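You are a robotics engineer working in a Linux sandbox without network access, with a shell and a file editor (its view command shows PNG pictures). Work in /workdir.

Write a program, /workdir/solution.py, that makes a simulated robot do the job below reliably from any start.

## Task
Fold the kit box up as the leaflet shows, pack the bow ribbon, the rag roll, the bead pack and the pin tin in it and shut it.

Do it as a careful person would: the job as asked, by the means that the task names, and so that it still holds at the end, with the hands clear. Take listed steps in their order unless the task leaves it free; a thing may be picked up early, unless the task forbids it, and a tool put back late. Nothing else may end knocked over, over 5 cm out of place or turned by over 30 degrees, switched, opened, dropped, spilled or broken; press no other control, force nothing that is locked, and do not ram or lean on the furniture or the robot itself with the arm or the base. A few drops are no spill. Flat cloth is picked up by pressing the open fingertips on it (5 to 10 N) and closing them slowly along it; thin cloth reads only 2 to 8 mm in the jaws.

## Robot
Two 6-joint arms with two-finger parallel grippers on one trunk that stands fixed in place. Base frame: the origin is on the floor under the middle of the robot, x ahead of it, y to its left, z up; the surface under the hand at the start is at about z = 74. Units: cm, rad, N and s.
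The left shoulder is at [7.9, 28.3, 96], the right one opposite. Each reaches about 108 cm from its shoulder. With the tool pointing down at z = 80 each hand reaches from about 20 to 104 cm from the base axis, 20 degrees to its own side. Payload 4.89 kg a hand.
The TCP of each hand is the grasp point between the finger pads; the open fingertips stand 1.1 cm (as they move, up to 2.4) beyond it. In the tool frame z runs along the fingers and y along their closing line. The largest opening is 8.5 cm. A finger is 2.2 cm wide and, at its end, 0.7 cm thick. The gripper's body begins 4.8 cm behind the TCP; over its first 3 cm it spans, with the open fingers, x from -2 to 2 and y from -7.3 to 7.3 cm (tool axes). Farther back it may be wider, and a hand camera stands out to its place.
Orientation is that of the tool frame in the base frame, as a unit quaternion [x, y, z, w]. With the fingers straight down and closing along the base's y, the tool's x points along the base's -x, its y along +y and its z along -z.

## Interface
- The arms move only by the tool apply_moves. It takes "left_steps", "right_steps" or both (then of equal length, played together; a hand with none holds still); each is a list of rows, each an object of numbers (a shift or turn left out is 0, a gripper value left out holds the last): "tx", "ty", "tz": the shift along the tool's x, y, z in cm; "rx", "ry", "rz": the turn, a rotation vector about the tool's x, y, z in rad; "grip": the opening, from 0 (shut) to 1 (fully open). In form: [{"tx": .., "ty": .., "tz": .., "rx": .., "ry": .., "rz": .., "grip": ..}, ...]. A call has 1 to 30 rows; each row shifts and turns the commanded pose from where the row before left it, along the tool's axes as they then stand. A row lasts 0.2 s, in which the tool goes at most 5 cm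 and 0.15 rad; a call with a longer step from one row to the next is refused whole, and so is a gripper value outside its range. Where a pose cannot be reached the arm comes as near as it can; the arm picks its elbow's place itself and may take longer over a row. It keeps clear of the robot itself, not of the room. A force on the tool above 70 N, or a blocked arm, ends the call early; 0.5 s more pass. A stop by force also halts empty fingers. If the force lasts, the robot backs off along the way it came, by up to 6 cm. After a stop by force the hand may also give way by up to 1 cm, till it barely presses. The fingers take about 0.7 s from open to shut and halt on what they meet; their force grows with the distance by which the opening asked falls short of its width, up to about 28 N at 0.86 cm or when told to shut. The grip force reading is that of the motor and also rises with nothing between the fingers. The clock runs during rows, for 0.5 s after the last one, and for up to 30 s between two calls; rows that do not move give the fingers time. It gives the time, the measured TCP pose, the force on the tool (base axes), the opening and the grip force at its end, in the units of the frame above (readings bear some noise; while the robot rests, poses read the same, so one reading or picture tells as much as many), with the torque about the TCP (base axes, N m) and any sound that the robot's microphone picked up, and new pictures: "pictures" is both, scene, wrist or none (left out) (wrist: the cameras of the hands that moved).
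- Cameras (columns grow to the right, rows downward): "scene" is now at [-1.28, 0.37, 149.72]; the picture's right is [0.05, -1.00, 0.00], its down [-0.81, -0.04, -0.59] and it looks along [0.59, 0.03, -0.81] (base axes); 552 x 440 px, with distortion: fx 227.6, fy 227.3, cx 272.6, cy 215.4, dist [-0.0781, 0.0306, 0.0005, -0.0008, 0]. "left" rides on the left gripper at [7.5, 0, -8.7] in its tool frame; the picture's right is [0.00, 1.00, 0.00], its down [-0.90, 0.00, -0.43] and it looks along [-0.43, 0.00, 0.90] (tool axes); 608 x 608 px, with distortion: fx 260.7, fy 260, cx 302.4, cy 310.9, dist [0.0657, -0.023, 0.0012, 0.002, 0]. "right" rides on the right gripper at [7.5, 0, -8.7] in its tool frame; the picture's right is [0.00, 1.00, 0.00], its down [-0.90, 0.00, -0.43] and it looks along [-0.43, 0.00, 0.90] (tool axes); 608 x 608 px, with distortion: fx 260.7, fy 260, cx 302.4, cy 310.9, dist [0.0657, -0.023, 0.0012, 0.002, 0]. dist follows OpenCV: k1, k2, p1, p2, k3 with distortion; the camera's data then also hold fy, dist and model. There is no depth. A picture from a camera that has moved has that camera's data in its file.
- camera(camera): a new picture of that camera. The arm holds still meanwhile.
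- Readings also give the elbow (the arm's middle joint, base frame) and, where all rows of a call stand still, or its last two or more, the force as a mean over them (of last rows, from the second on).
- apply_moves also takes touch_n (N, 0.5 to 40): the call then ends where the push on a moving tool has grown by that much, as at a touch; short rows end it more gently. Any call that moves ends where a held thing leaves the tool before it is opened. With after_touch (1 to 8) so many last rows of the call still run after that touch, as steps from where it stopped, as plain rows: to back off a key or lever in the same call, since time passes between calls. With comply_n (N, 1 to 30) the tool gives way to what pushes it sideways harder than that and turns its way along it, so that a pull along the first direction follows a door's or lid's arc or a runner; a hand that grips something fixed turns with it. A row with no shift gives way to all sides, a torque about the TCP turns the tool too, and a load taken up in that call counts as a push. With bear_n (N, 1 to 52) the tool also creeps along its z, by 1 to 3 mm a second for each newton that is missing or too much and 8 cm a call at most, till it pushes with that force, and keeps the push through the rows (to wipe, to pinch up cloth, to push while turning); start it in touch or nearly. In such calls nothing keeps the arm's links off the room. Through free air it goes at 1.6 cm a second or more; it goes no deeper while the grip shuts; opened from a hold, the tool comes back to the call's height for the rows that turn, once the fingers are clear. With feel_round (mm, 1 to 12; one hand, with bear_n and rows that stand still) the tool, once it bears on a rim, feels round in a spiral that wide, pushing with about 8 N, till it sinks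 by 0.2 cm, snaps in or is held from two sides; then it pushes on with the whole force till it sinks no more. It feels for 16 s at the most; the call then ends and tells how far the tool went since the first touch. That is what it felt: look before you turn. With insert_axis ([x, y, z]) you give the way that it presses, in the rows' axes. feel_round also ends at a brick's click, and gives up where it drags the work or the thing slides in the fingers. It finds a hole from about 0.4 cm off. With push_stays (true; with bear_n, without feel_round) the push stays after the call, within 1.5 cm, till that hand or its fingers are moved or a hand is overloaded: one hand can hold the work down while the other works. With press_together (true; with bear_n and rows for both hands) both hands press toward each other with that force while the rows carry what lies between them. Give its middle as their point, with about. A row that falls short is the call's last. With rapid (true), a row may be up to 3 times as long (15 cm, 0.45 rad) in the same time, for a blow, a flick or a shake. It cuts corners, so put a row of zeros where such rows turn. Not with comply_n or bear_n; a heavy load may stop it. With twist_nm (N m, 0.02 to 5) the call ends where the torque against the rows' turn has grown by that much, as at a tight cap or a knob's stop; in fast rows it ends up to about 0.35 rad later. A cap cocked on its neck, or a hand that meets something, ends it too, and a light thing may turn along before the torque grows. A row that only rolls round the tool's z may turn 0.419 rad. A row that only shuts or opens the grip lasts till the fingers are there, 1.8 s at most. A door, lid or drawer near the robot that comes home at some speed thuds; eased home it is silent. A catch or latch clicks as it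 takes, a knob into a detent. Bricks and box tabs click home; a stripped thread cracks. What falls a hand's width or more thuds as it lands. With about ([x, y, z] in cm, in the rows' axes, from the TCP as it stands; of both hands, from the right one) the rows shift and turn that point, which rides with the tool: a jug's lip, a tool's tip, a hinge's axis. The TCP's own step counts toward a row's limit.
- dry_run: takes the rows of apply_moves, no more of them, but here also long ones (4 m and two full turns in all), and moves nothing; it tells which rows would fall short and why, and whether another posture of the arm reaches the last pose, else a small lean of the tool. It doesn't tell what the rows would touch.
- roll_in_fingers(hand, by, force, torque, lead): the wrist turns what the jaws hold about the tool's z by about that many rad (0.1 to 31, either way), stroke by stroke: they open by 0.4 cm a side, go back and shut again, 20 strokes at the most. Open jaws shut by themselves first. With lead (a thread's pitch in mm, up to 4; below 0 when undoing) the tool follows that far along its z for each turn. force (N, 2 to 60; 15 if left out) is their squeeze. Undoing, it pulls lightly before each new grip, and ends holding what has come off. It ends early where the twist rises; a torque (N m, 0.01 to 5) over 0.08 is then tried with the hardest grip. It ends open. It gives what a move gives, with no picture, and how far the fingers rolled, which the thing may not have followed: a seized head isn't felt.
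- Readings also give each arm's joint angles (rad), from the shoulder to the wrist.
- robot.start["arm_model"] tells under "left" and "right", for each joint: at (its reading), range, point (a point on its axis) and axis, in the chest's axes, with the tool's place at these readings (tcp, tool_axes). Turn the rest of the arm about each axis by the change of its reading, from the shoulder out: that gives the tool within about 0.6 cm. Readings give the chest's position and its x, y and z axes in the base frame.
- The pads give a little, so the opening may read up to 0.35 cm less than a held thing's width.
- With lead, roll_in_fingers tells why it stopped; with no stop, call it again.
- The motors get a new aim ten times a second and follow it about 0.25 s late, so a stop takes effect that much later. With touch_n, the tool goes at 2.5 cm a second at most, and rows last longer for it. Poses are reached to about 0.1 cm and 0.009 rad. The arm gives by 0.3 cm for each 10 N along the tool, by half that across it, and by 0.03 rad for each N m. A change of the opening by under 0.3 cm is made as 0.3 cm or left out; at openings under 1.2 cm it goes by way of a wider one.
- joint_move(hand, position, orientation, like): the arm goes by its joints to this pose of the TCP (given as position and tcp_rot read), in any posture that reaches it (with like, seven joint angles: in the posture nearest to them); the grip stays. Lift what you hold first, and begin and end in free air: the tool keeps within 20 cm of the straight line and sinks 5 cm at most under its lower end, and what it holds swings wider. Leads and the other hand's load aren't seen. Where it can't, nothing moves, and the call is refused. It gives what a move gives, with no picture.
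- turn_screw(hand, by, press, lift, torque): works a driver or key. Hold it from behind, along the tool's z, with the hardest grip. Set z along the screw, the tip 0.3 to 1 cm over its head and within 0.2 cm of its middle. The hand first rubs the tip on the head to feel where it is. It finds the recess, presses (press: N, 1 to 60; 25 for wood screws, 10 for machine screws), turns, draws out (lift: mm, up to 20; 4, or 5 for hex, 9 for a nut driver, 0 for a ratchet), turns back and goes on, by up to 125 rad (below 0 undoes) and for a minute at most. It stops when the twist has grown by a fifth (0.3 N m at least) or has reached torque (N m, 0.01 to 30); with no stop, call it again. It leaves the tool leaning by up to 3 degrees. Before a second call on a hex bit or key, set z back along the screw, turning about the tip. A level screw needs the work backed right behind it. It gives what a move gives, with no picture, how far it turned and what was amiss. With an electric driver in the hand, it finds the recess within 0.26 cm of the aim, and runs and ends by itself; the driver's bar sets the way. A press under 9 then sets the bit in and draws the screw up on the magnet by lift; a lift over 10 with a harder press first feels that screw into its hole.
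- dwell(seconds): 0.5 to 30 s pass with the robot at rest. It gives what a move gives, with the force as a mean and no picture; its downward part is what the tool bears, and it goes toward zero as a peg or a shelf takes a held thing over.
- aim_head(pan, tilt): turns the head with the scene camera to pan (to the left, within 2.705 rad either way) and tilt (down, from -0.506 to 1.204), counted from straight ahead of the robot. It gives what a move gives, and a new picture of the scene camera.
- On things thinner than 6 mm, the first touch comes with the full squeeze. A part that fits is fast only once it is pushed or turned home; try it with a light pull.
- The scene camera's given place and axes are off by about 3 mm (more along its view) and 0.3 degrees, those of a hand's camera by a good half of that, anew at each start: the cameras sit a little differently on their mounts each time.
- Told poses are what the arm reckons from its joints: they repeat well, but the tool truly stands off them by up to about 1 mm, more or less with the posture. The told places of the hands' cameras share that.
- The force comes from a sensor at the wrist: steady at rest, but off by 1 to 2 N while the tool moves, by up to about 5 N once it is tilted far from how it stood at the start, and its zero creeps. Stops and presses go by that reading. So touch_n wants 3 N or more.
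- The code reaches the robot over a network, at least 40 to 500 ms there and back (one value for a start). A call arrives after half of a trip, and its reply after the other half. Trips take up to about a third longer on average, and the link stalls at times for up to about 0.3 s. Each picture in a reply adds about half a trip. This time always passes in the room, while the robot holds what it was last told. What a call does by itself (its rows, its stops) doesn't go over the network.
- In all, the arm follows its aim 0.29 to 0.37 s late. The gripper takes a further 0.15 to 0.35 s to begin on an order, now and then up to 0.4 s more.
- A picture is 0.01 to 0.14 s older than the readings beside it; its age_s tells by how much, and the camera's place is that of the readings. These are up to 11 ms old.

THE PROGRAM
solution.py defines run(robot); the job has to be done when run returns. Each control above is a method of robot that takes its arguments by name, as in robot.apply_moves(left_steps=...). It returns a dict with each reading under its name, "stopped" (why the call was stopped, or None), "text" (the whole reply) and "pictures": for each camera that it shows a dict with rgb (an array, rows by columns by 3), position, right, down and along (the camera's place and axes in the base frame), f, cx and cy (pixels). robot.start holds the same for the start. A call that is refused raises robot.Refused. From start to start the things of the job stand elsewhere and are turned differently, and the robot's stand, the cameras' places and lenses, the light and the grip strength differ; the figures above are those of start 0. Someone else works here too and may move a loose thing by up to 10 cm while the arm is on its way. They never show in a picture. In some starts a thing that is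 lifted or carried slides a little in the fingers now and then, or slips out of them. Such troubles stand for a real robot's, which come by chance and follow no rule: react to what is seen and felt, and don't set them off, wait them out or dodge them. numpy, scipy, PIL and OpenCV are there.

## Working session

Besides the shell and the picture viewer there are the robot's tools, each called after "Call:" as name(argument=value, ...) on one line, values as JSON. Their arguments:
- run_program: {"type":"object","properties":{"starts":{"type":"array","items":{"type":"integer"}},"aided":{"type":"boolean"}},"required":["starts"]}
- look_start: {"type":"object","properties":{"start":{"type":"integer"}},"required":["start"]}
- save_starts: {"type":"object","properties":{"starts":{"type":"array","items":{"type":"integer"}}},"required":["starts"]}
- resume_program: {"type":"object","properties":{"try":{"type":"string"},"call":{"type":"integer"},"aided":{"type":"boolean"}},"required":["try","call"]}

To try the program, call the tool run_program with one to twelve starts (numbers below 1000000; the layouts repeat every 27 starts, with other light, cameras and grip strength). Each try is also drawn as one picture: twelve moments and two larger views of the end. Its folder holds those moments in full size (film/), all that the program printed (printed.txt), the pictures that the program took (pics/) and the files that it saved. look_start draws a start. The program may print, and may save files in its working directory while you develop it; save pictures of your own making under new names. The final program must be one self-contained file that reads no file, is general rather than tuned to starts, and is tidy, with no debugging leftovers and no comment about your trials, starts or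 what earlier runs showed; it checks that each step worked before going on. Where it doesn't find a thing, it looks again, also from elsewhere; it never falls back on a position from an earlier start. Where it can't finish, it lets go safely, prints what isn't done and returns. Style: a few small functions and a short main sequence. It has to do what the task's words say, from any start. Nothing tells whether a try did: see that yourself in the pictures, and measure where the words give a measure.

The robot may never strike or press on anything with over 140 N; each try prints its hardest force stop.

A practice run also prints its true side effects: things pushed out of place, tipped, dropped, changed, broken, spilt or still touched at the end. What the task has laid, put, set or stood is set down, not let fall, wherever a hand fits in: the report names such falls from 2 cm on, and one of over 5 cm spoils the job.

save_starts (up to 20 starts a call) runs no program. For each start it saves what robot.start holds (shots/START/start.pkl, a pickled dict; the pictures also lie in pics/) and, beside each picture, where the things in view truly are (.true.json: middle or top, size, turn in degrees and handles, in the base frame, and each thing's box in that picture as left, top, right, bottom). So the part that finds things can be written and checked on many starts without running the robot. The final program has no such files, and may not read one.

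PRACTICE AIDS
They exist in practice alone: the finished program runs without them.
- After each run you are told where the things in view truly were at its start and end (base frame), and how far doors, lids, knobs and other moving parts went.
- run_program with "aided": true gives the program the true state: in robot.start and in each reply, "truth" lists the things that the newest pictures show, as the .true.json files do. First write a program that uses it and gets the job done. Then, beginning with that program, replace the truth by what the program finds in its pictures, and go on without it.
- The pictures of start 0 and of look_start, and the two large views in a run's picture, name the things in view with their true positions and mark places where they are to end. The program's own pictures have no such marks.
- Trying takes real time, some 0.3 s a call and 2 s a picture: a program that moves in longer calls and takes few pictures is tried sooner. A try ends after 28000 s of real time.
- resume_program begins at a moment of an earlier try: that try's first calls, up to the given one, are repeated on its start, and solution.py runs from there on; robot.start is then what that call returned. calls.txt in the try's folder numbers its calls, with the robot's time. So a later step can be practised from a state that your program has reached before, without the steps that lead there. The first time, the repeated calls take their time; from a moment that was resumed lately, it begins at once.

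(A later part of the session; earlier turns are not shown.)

```bash
cd /workdir && for d in runs/106_start*; do echo "== $d: $(ls $d/pics/*.png | xargs -n1 basename | sed 's/.png//' | tail -32 | tr '\n' ' ')"; done; sed -n '/^def run/,$p' solution.py; grep -n "^def \|^class " solution.py | tail -60
```

```text
== runs/106_start165: 488_right 490_right 492_right 497_right 499_right 501_right 508_right 510_right 513_right 522_right 524_right 528_left 531_left 539_left 541_left 548_left 550_left 556_left 558_left 562_left 565_left 572_left 574_left 576_left 578_left 582_right 587_right 591_right 596_left 602_left 615_left 617_left 
== runs/106_start166: 447_right 449_right 454_right 456_right 458_right 465_right 467_right 470_right 478_right 480_right 482_left 485_right 493_right 496_right 503_right 505_right 512_right 515_right 521_right 523_right 525_right 527_right 530_right 534_right 536_right 539_right 543_right 546_right 551_left 557_left 571_left 573_left 
== runs/106_start168: 466_right 468_right 473_right 475_right 477_right 485_right 487_right 490_right 497_right 500_right 504_left 508_right 515_right 517_right 523_right 526_right 532_right 535_right 541_right 543_right 545_right 547_right 550_right 555_right 557_right 559_right 563_right 565_right 569_left 576_left 589_left 591_left 
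== runs/106_start171: 484_right 486_right 488_right 496_right 498_right 501_right 509_right 511_right 515_left 518_right 522_right 529_right 533_right 540_right 542_right 544_right 550_right 552_right 558_right 560_right 562_right 565_right 568_right 572_right 574_right 576_right 580_right 582_right 586_left 593_left 606_left 609_left 
== runs/106_start174: 477_right 479_right 484_right 487_right 489_right 494_right 497_right 500_right 507_right 509_right 511_right 519_right 522_right 526_left 528_left 534_left 537_left 545_left 547_left 553_left 555_left 561_left 563_left 565_left 567_left 570_left 575_left 577_left 580_left 586_left 598_left 601_left 
== runs/106_start175: 466_right 468_right 473_right 475_right 477_right 482_right 484_right 487_right 494_right 496_right 499_right 508_right 510_right 512_left 516_left 522_left 525_left 533_left 535_left 542_left 545_left 552_left 554_left 556_left 558_left 563_right 568_right 572_right 576_left 583_left 596_left 598_left 
== runs/106_start176: 475_right 478_right 484_right 487_right 490_right 495_right 498_right 501_right 509_right 511_right 514_right 521_right 523_right 528_left 530_left 537_left 539_left 546_left 548_left 555_left 557_left 564_left 566_left 568_left 570_left 574_right 579_right 583_right 587_left 593_left 607_left 609_left 
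== runs/106_start178: 517_right 519_right 524_right 526_right 528_right 535_right 538_right 541_right 548_right 550_right 554_left 559_right 566_right 569_right 576_right 579_right 585_right 589_right 595_right 597_right 599_right 601_right 604_right 609_right 613_right 616_right 620_right 622_right 626_left 632_left 645_left 647_left 
== runs/106_start180: 529_right 532_right 537_right 539_right 541_right 548_right 550_right 553_right 561_right 563_right 567_left 572_right 578_right 580_right 588_right 590_right 596_right 598_right 604_right 606_right 608_right 610_right 613_right 619_right 622_right 625_right 629_right 632_right 638_left 644_left 656_left 658_left 
== runs/106_start183: 513_right 515_right 520_right 522_right 524_right 532_right 534_right 537_right 544_right 546_right 550_left 554_right 560_right 562_right 568_right 571_right 578_right 581_right 588_right 590_right 592_right 594_right 597_right 601_right 603_right 606_right 610_right 612_right 616_left 622_left 636_left 638_left 
== runs/106_start185: 422_right 425_right 427_right 434_right 436_right 439_right 447_right 449_right 451_left 454_right 459_right 461_right 468_right 470_right 477_right 479_right 486_right 489_right 496_right 498_right 500_right 502_right 505_right 509_right 511_right 514_right 518_right 520_right 524_left 530_left 543_left 545_left 
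== runs/106_start187: 494_right 496_right 499_right 507_right 509_right 512_left 517_right 525_right 527_right 531_right 534_right 541_right 543_right 550_right 553_right 559_right 561_right 563_right 565_right 568_right 572_right 574_right 577_right 581_right 583_right 585_right 589_right 591_right 595_left 602_left 615_left 617_left 
def run(robot):
    cell = Cell(robot)
    steps = [('find the kit', survey, ()), ('raise the sides', raise_sides, ())]
    steps += [(f'turn the {name} in', fold_ear, (name,)) for name in EARS]
    steps += [('roll the front wall in', roll_in, ())]
    steps += [(f'raise the {name}', fold_up, (name, 88, 146, 0.5, 168)) for name in WINGS]
    steps += [('bend the flap', fold_up, ('flap', 58, 132, 0.5, 0)), ('raise the back wall', tip_over, ('back', 28)),
              ('pack the goods', pack, ()), ('shut the lid', shut_lid, ())]
    for k, (_, step, details) in enumerate(steps):
        try:
            persist(cell, step, details)
        except (Failed, robot.Refused) as reason:
            print(f'Stopped because {reason}. Not done:', ', '.join(name for name, _, _ in steps[k:]))
            break
    stand_clear(cell)
1065:def scoop(site, length, start, lead=0.4, sink=0.5):
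1084:def bend(site, radius, angle):
1089:def on_edge(site, length, angle, press):
1095:def span(name):
1100:def raising(angles, name, tilt):
1111:def lift_edge(cell, hand, site, length, start):
1121:def bend_over(cell, hand, site, length, start, tilt, hold):
1131:def topple(cell, hand, site, length, start, end):
1144:def fold_up(cell, name, least, tilt, hold, end):
1166:def raise_sides(cell):
1174:def pin_options(spots):
1184:def pin(cell, hand, pose):
1190:def ear_grip(name, angles, turn, camera, lean):
1198:def turning_in(angles, name, over):
1208:def fold_ear(cell, name, over=157):
1233:def tipping(angles, wall):
1248:def tip_over(cell, wall, least):
1264:def on_inner(front, top, inner, along, lift):
1268:def finger_on(state, camera):
1279:def gripping(front, top, inner, along=3.3, gap=0):
1283:def squeezing(top, inner, less):
1299:def pinching(camera, height, gap):
1303:def rolling_in(angles):
1310:def pinch_walls(cell, hand, camera):
1320:def lock_in(cell, hand, camera):
1334:def roll_in(cell):
1357:def lifting_lid(angles):
1371:def raise_lid(cell):
1384:def leaning(point, lean, aside):
1390:def behind_lid(state, aside):
1397:def on_flap(state, camera):
1405:def on_lid(state, camera):
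1411:def lid_push(angles, aside):
1422:def tucking(angles, camera):
1434:def closing(angles):
1444:def push_lid(cell, hand, ready, block, over, push):
1459:def hold_down(cell, hand, pose):
1466:def tuck_in(cell, hand, tuck, down, stop):
1484:def close_over(cell):
1494:def pressing(angles):
1502:def press_lid(cell):
1510:def shut_lid(cell):
1527:def rim_in_box(cell, name):
1531:def packed(cell, name):
1536:def avoid_goods(cell, but=None):
1541:def note_goods(cell, view, near):
1552:def seek(cell, hand, names, *first):
1568:def clear_of_others(cell, name, points):
1573:def grasps(cell, name, place, turn, play):
1584:def takes(cell, name):
1590:def puts(cell, name):
1605:def putting(cell, name):
1615:def carrying(cell, name):
1621:def transfer(cell, hand, take, path, put, width):
1632:def carry(cell, name):
1654:def stow(cell, hand, name):
1663:def pack(cell):
1684:def stand_clear(cell):
1697:def persist(cell, step, details):
1711:def run(robot):
```

View /workdir/runs/106_start175/film.png

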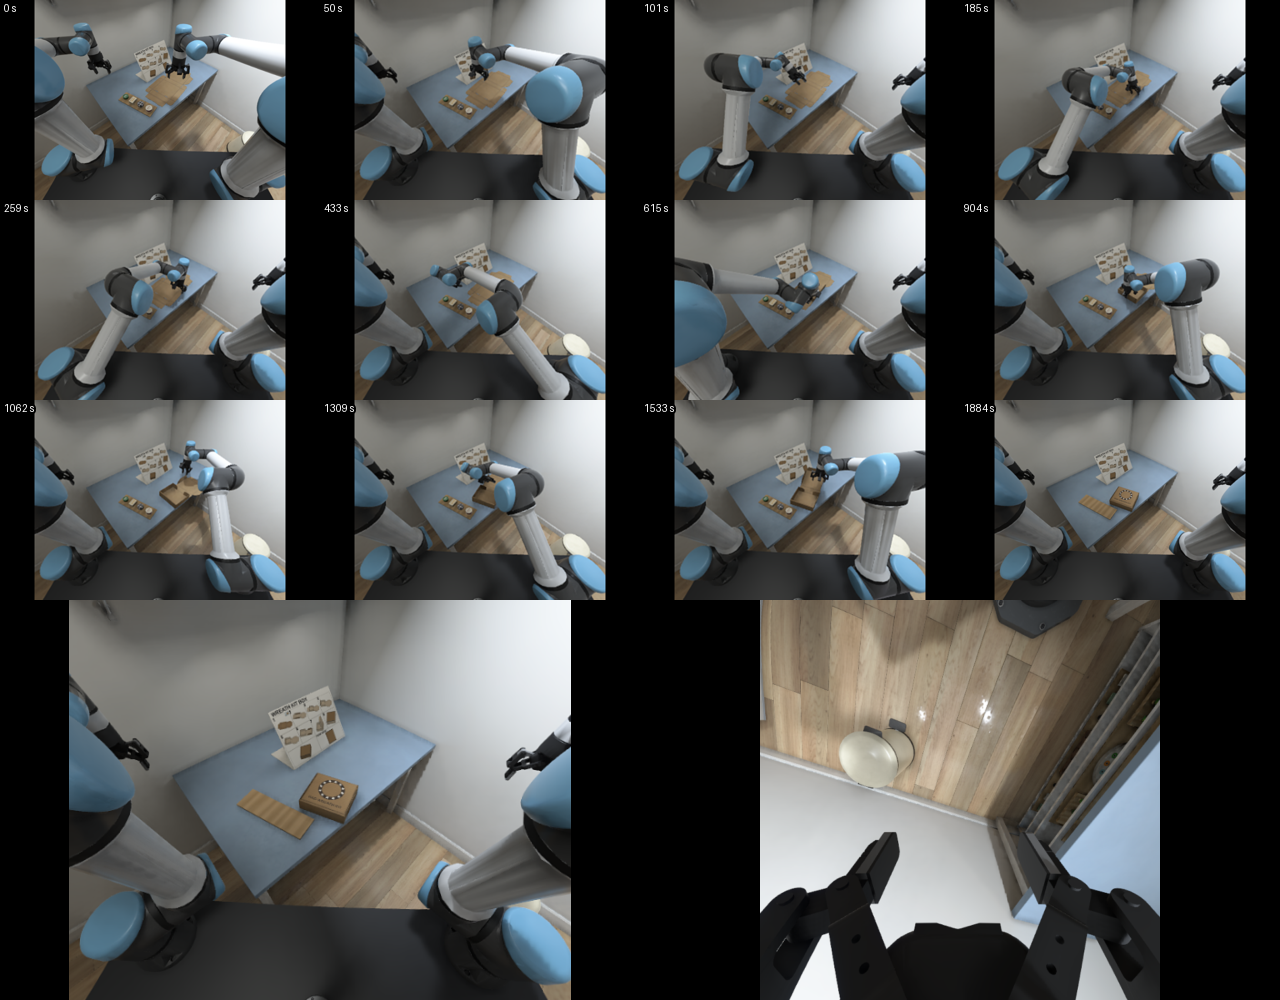

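```bash
cd /workdir && sed -n 1510,1710p solution.py && cat > mont12.py <<'E'
import sys,glob,cv2,numpy as np
out=sys.argv[1]; size=int(sys.argv[2]); crop=int(sys.argv[3]); ims=[]
for a in sys.argv[4:]:
    s,n=a.split(':')
    f=glob.glob(f'runs/106_start{s}/pics/{n}*.png')[0]; im=cv2.imread(f)
    im=im[max(0,crop-60):608-crop-60,crop:608-crop] if crop else im
    im=cv2.resize(im,(size,size),interpolation=cv2.INTER_AREA)
    cv2.putText(im,a,(5,20),0,0.6,(0,255,255),2); ims.append(im)
c=min(len(ims),max(1,1300//size))
while len(ims)%c: ims.append(0*ims[0])
cv2.imwrite(out,np.vstack([np.hstack(ims[i:i+c]) for i in range(0,len(ims),c)]))
E
python3 mont12.py packed.png 320 90 165:578 166:527 168:547 171:565 174:567 175:558 176:570 178:601 180:610 183:594 185:502 187:565
python3 mont12.py shut_a.png 320 0 165:615 166:571 168:589 171:606 174:598 175:596 176:607 178:645 180:656 183:636 185:543 187:615
python3 mont12.py shut_b.png 320 0 165:617 166:573 168:591 171:609 174:601 175:598 176:609 178:647 180:658 183:638 185:545 187:617
```

```text
def shut_lid(cell):
    for tries_left in (3, 2, 1, 0):
        total = cell.angles['back'] + cell.angles['lid']
        if total > 176:
            return
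        if not tries_left:
            raise Failed('the lid does not stay shut')
        (press_lid if total > 158 else close_over)(cell)


# ---------------------------------------------------------------- packing

SLOTS = [np.array([x, y, 0.3]) for y in (3.8, -3.5) for x in (3.6, -3.6)]
NUDGES = sorted(np.array(list(itertools.product(*[np.linspace(-1.4, 1.4, 5)] * 2, [0]))), key=norm)
HOLD = rectangle(-9.1, 9.1, -7.3, 8.9)


def rim_in_box(cell, name):
    return unplaced(placed(good_outline(name), cell.goods[name]), cell.place)


def packed(cell, name):
    """Whether a good was seen in the box, clear of where the flap and the wings go in."""
    return name in cell.goods and depth_inside(HOLD, rim_in_box(cell, name)).min() > 0


def avoid_goods(cell, but=None):
    points = [good_points(name, place) for name, place in cell.goods.items() if name != but]
    cell.avoid(goods=np.concatenate([NOTHING] + points))


def note_goods(cell, view, near):
    """Note the goods that a picture shows round a point; a faint match counts only where no other good is known."""
    for name, (score, (point, yaw)) in sorted(find_goods(view, near, cell.table).items(), key=lambda item: -item[1][0]):
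        vacant = all(norm((point - at)[:2]) > 3.5 for other, (at, _) in cell.goods.items() if other != name)
        if score > (0.5 if name == 'rag roll' and name not in cell.goods and vacant else 0.65):
            boxed = depth_inside(PANELS['base'].outline, unplaced(point, cell.place)) > 0
            under = 0.3 if boxed else 0.9 if depth_inside(BOARD, unplaced(point, cell.board)) > -4 else 0
            cell.goods[name] = point + under * Z, yaw
    avoid_goods(cell)


def seek(cell, hand, names, *first):
    """Look for goods from above: at the given points, the board, the box and all round them."""
    middle = (cell.board[0] + cell.place[0]) / 2
    around = [middle + far * heading(way) for far in (20, 40) for way in range(0, 360, 60)]
    around = [spot for spot in around if depth_inside(cell.table, spot) > 0]
    for spot in [*first, cell.board[0], cell.place[0], middle, *around]:
        if all(name in cell.goods for name in names):
            return
        target = unplaced(spot, cell.place) * [1, 1, 0] + 3 * Z
        with contextlib.suppress(Failed):
            note_goods(cell, view_from(cell, hand, target, 0, 32, (8, 25, 40)), spot)
    lost = [name for name in names if name not in cell.goods]
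    if lost:
        raise Failed(f'the {lost[0]} is not to be seen')


def clear_of_others(cell, name, points):
    """Whether points of the box frame lie outside all the other goods."""
    return all(depth_inside(rim_in_box(cell, other), points).max() < 0 for other in cell.goods if other != name)


def grasps(cell, name, place, turn, play):
    """Options for the jaws round a good at a place of the box frame, if they fit in there."""
    width = GOODS[name][1 - turn // 90 % 2]
    half = (width + play) / 2 + 0.9
    if not clear_of_others(cell, name, placed(sheet(rectangle(-1.4, 1.4, -half, half)), (place[0], place[1] + turn))):
        return []
    axes = {lean: upright(heading(place[1] + turn)) @ rot(Y, lean) for lean in (0, 20, -20, 35, -35)}
    poses = {lean: (place[0] + (1.6 + abs(sin(lean))) * Z + 1.2 * R[:, 2], R, width + play) for lean, R in axes.items()}
    return [Option(abs(lean) / 40, [raised(pose, 7.8), pose], (lean, width)) for lean, pose in poses.items()]


def takes(cell, name):
    point, yaw = cell.goods[name]
    place, turns = (unplaced(point, cell.place), yaw - cell.place[1]), range(0, 360, 90 if name == 'bead pack' else 30)
    return [option for turn in turns for option in grasps(cell, name, place, turn, 2)]


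def puts(cell, name):
    """Options as near as may be to the good's own slot in the box, or to another."""
    yaw, options = 90 * (GOODS[name][0] == GOODS[name][1]), []
    for (owner, slot), turn in itertools.product(zip(GOODS, SLOTS), (0, 90, 180, 270)):
        for nudge in NUDGES:
            place, cost = (slot + nudge, yaw), norm(nudge) / 4 + 1.5 * (owner != name)
            top = placed(1.13 * sheet(good_outline(name)), place)
            fits = depth_inside(HOLD, top).min() > 0 and clear_of_others(cell, name, top)
            found = grasps(cell, name, place, turn, 0.9) if fits else []
            options += [option._replace(cost=option.cost + cost) for option in found]
            if found:
                break
    return options


def putting(cell, name):
    """The task of setting a good into the box, for the hands and grasps that can also take it."""
    card, options = standing(card_points(cell.angles)), takes(cell, name)
    ranks = {hand: cell.ranked(hand, options, cell.place, card, card) for hand in SIDE}
    able = {hand: {rated.option.data for rated in ranks[hand] if rated.room > 0.3} for hand in SIDE}
    hands = [hand for hand in SIDE if len(able[hand]) >= max(map(len, able.values())) / 2]
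    common = set.intersection(*(able[hand] for hand in hands)) or able[hands[0]]
    return Task(cell.angles, [put for put in puts(cell, name) if put.data in common and put.cost < 1.5], hands=hands)


def carrying(cell, name):
    pairs = itertools.product(takes(cell, name), puts(cell, name))
    return Task(cell.angles, [Option(take.cost + put.cost, take.poses + put.poses, take.data[1])
                              for take, put in pairs if take.data == put.data])


def transfer(cell, hand, take, path, put, width):
    """Grip a good, carry it along a path, and lower it till it touches, wherever that path has ended."""
    def holding():
        return abs(cell.reply[hand + '_finger_gap'] - width) < 0.6
    cell.move(hand, [gaping(take, width - 1.5)] * 6)
    if holding():
        cell.move(hand, [gaping(pose, width - 1.5) for pose in path + [raised(put, 2.5)] * 2], step=2.5, holding=True)
    if holding():
        cell.move(hand, [raised(cell.aim[hand], put[0][2] - 0.2 - cell.aim[hand][0][2])], touch_n=5, holding=True)


def carry(cell, name):
    """Set a good into the box if a last look shows it where it was; gives the hand and where the good should be."""
    avoid_goods(cell, but=name)
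    choice = cell.choose(carrying(cell, name), cell.place)
    cell.bring(choice)
    hand, (_, poses, width), (point, yaw) = choice.hand, choice.job, cell.goods.pop(name)
    over, take, above, put = posed(poses, cell.place)
    path = cell.route(hand, above, load=2.5)
    note_goods(cell, cell.view(hand), point)
    now, turn = cell.goods.get(name, (NOTHING[0], 0))
    if path and norm(now - point) < 1.3 and abs(sin(turn - yaw)) < 0.15:
        del cell.goods[name]
        take = shifted(take, now - point)
        if cell.move(hand, [shifted(over, now - point), take], touch_n=8):
            transfer(cell, hand, take, [over] + path, put, width)
        free = gaping(cell.aim[hand], width + 0.9)
        cell.move(hand, [free] * 5 + [raised(free, max(0, TABLE + 9 - free[0][2]))], step=2.5)
        point = free[0]
        note_goods(cell, cell.view(hand), point)
    return hand, point


def stow(cell, hand, name):
    """Carry a good till it is seen in the box; gives the hand that is nearest to the box."""
    for _ in range(5):
        if not packed(cell, name):
            hand, spot = carry(cell, name)
            seek(cell, hand, [name], spot)
    return hand


def pack(cell):
    """Stow the goods till one look shows all in the box; one that is hemmed in waits for the next round."""
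    hand, spots = 'left', ()
    for _ in range(3):
        cell.goods.clear()
        seek(cell, hand, GOODS, *spots)
        loose = [name for name in GOODS if not packed(cell, name)]
        if not loose:
            cell.goods.clear()
            return avoid_goods(cell)
        make_room(cell, *(putting(cell, name) for name in loose))
        for name in loose:
            with contextlib.suppress(Failed):
                hand = stow(cell, hand, name)
        look(cell, hand)
        spots = cell.place[0],
    raise Failed('the goods do not stay in the box')


# ---------------------------------------------------------------- the job

def stand_clear(cell):
    """Open both hands and take them away."""
    for hand in SIDE:
        tip, R, gap = cell.aim[hand]
        if tip[2] < TABLE + 20:
            free = tip, R, min(gap + 2, 8.5)
            cell.move(hand, [free] * 4 + [backed(free, 8)], step=2)
    for hand in SIDE:
        path = cell.route(hand, parking(hand, 25))
        if path:
            cell.move(hand, path)


def persist(cell, step, details):
    """Do a step; after a failure stand back, look again and take it up anew."""
    for tries_left in (2, 1, 0):
        try:
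            if tries_left < 2:
                stand_clear(cell)
                if step is not survey:
                    look(cell, 'right')
            return step(cell, *details)
        except (Failed, cell.robot.Refused):
            if not tries_left:
                raise
```

View /workdir/packed.png

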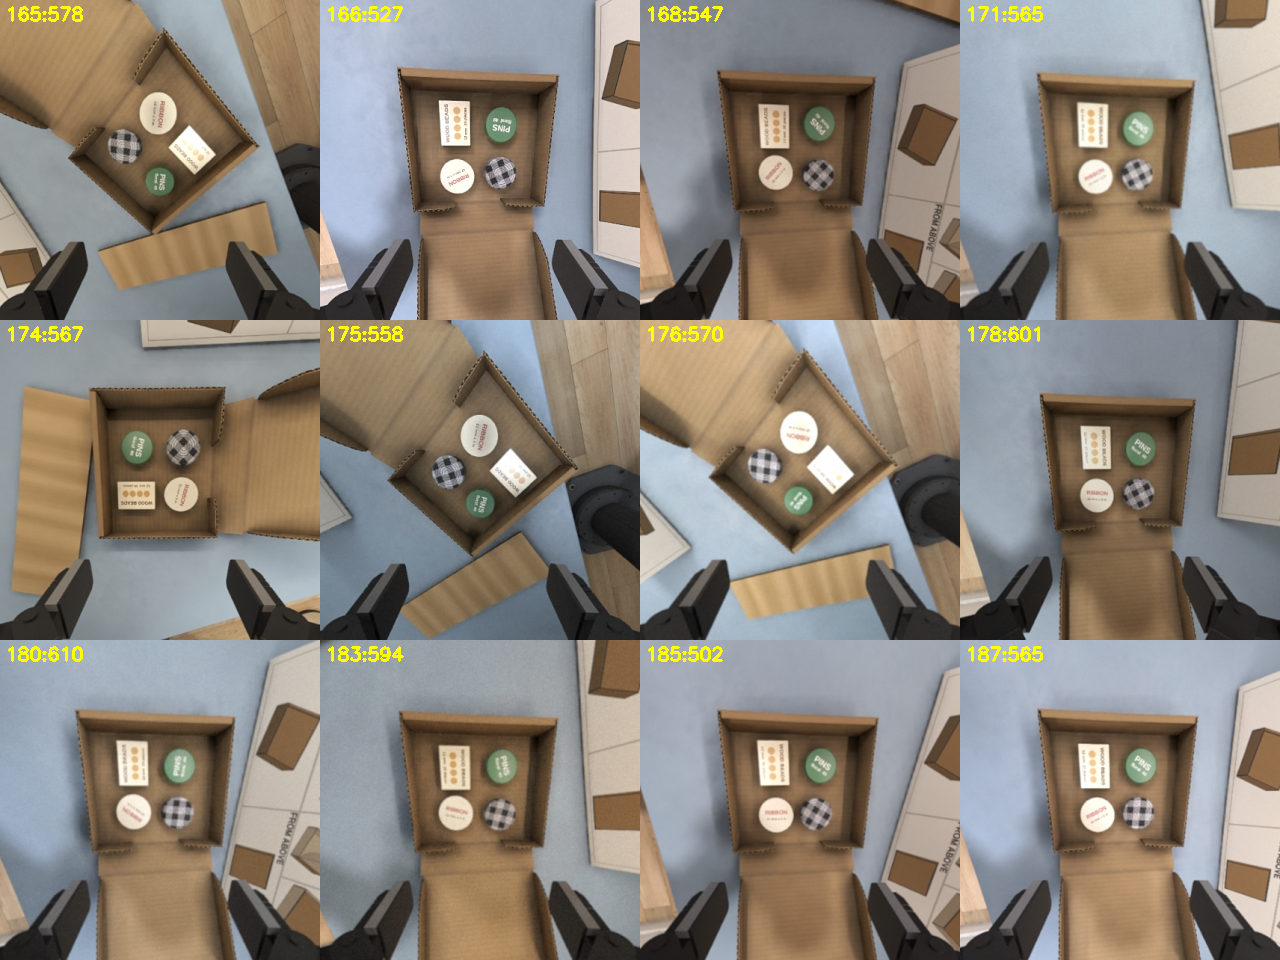

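View /workdir/shut_a.png

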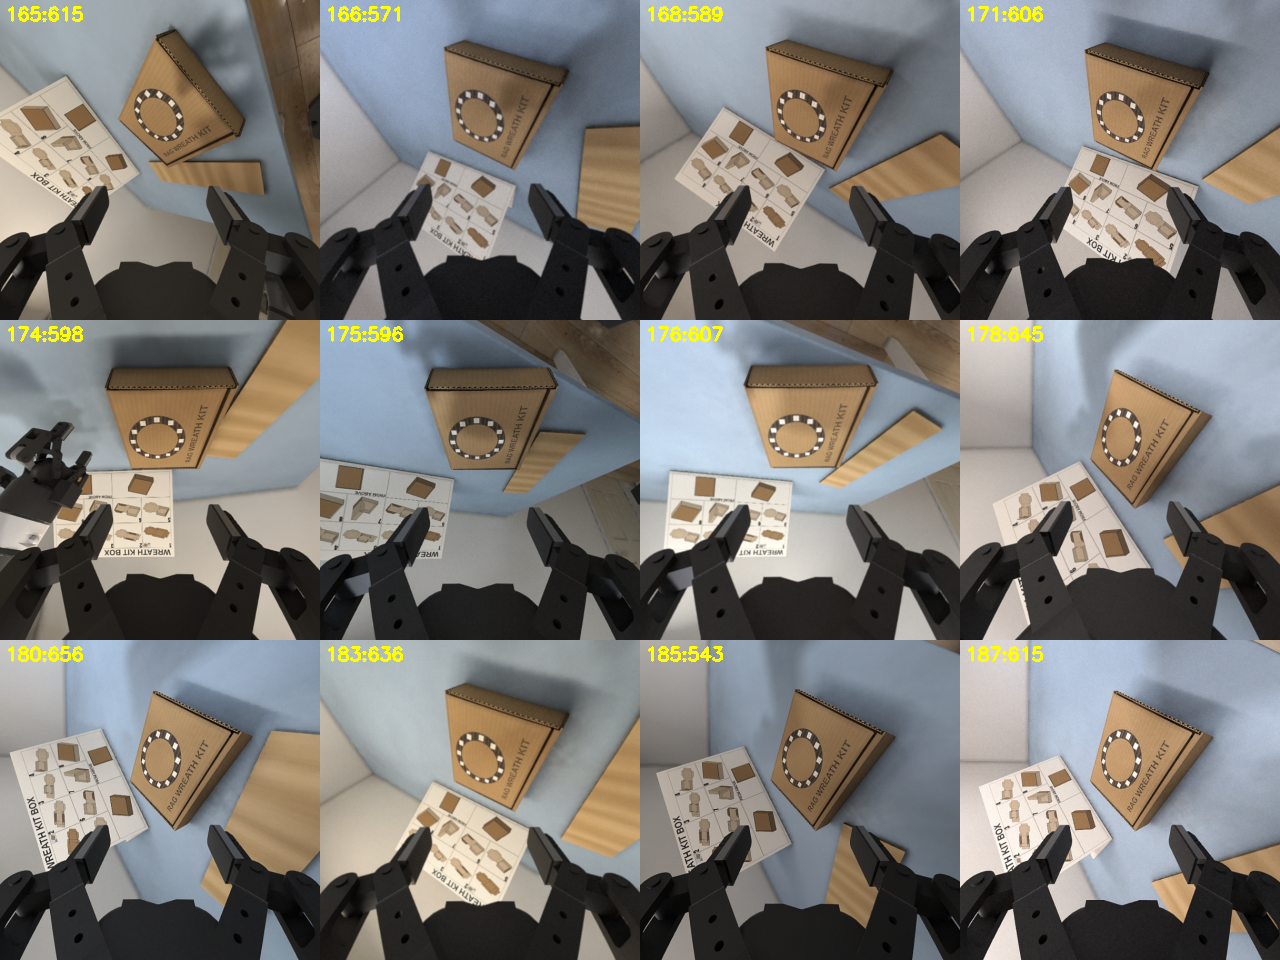

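View /workdir/shut_b.png

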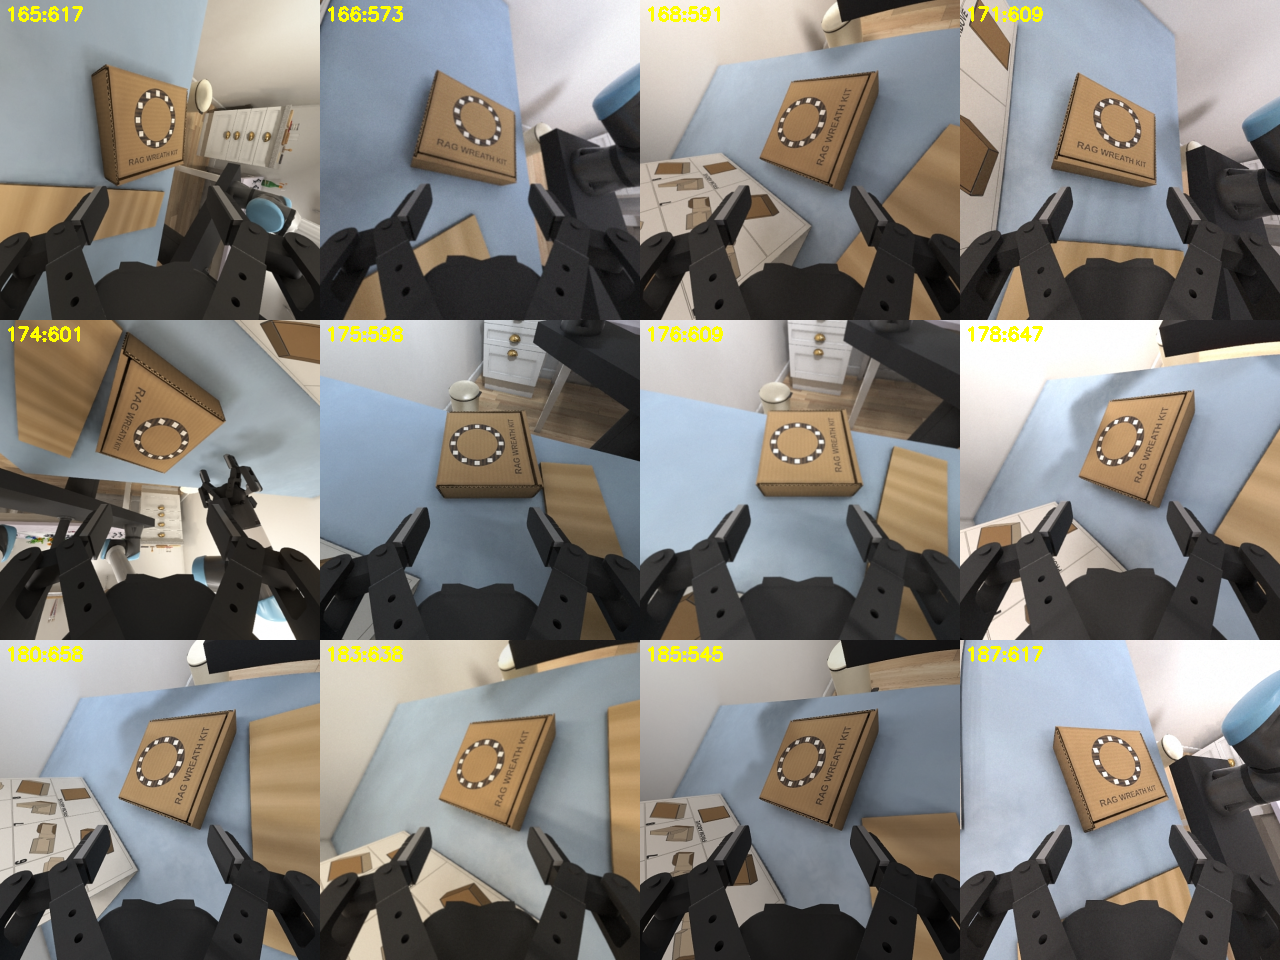

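```bash
cd /workdir && cat > mont13.py <<'E'
import sys,glob,cv2,os,numpy as np
out=sys.argv[1]; size=210; rows=[]
for a in sys.argv[2:]:
    s,lo,hi=a.split(':')
    fs=[f for f in sorted(glob.glob(f'runs/106_start{s}/pics/*.png')) if int(lo)<=int(os.path.basename(f)[:3])<=int(hi)]
    ims=[]
    for f in fs:
        im=cv2.imread(f)[30:458,90:518]; im=cv2.resize(im,(size,size),interpolation=cv2.INTER_AREA)
        cv2.putText(im,s+':'+os.path.basename(f)[:5],(3,15),0,0.5,(0,255,255),2); ims.append(im)
    while len(ims)%6: ims.append(0*ims[0])
    rows+=[np.hstack(ims[i:i+6]) for i in range(0,len(ims),6)]
cv2.imwrite(out,np.vstack(rows))
E
python3 mont13.py p1.png 165:528:572 171:515:558 178:554:595
python3 mont13.py p2.png 187:512:559 166:482:521 168:504:541
python3 mont13.py p3.png 174:526:561 175:512:552 176:528:564
python3 mont13.py p4.png 180:567:604 183:550:588 185:451:496
```

```text
(no output)
```

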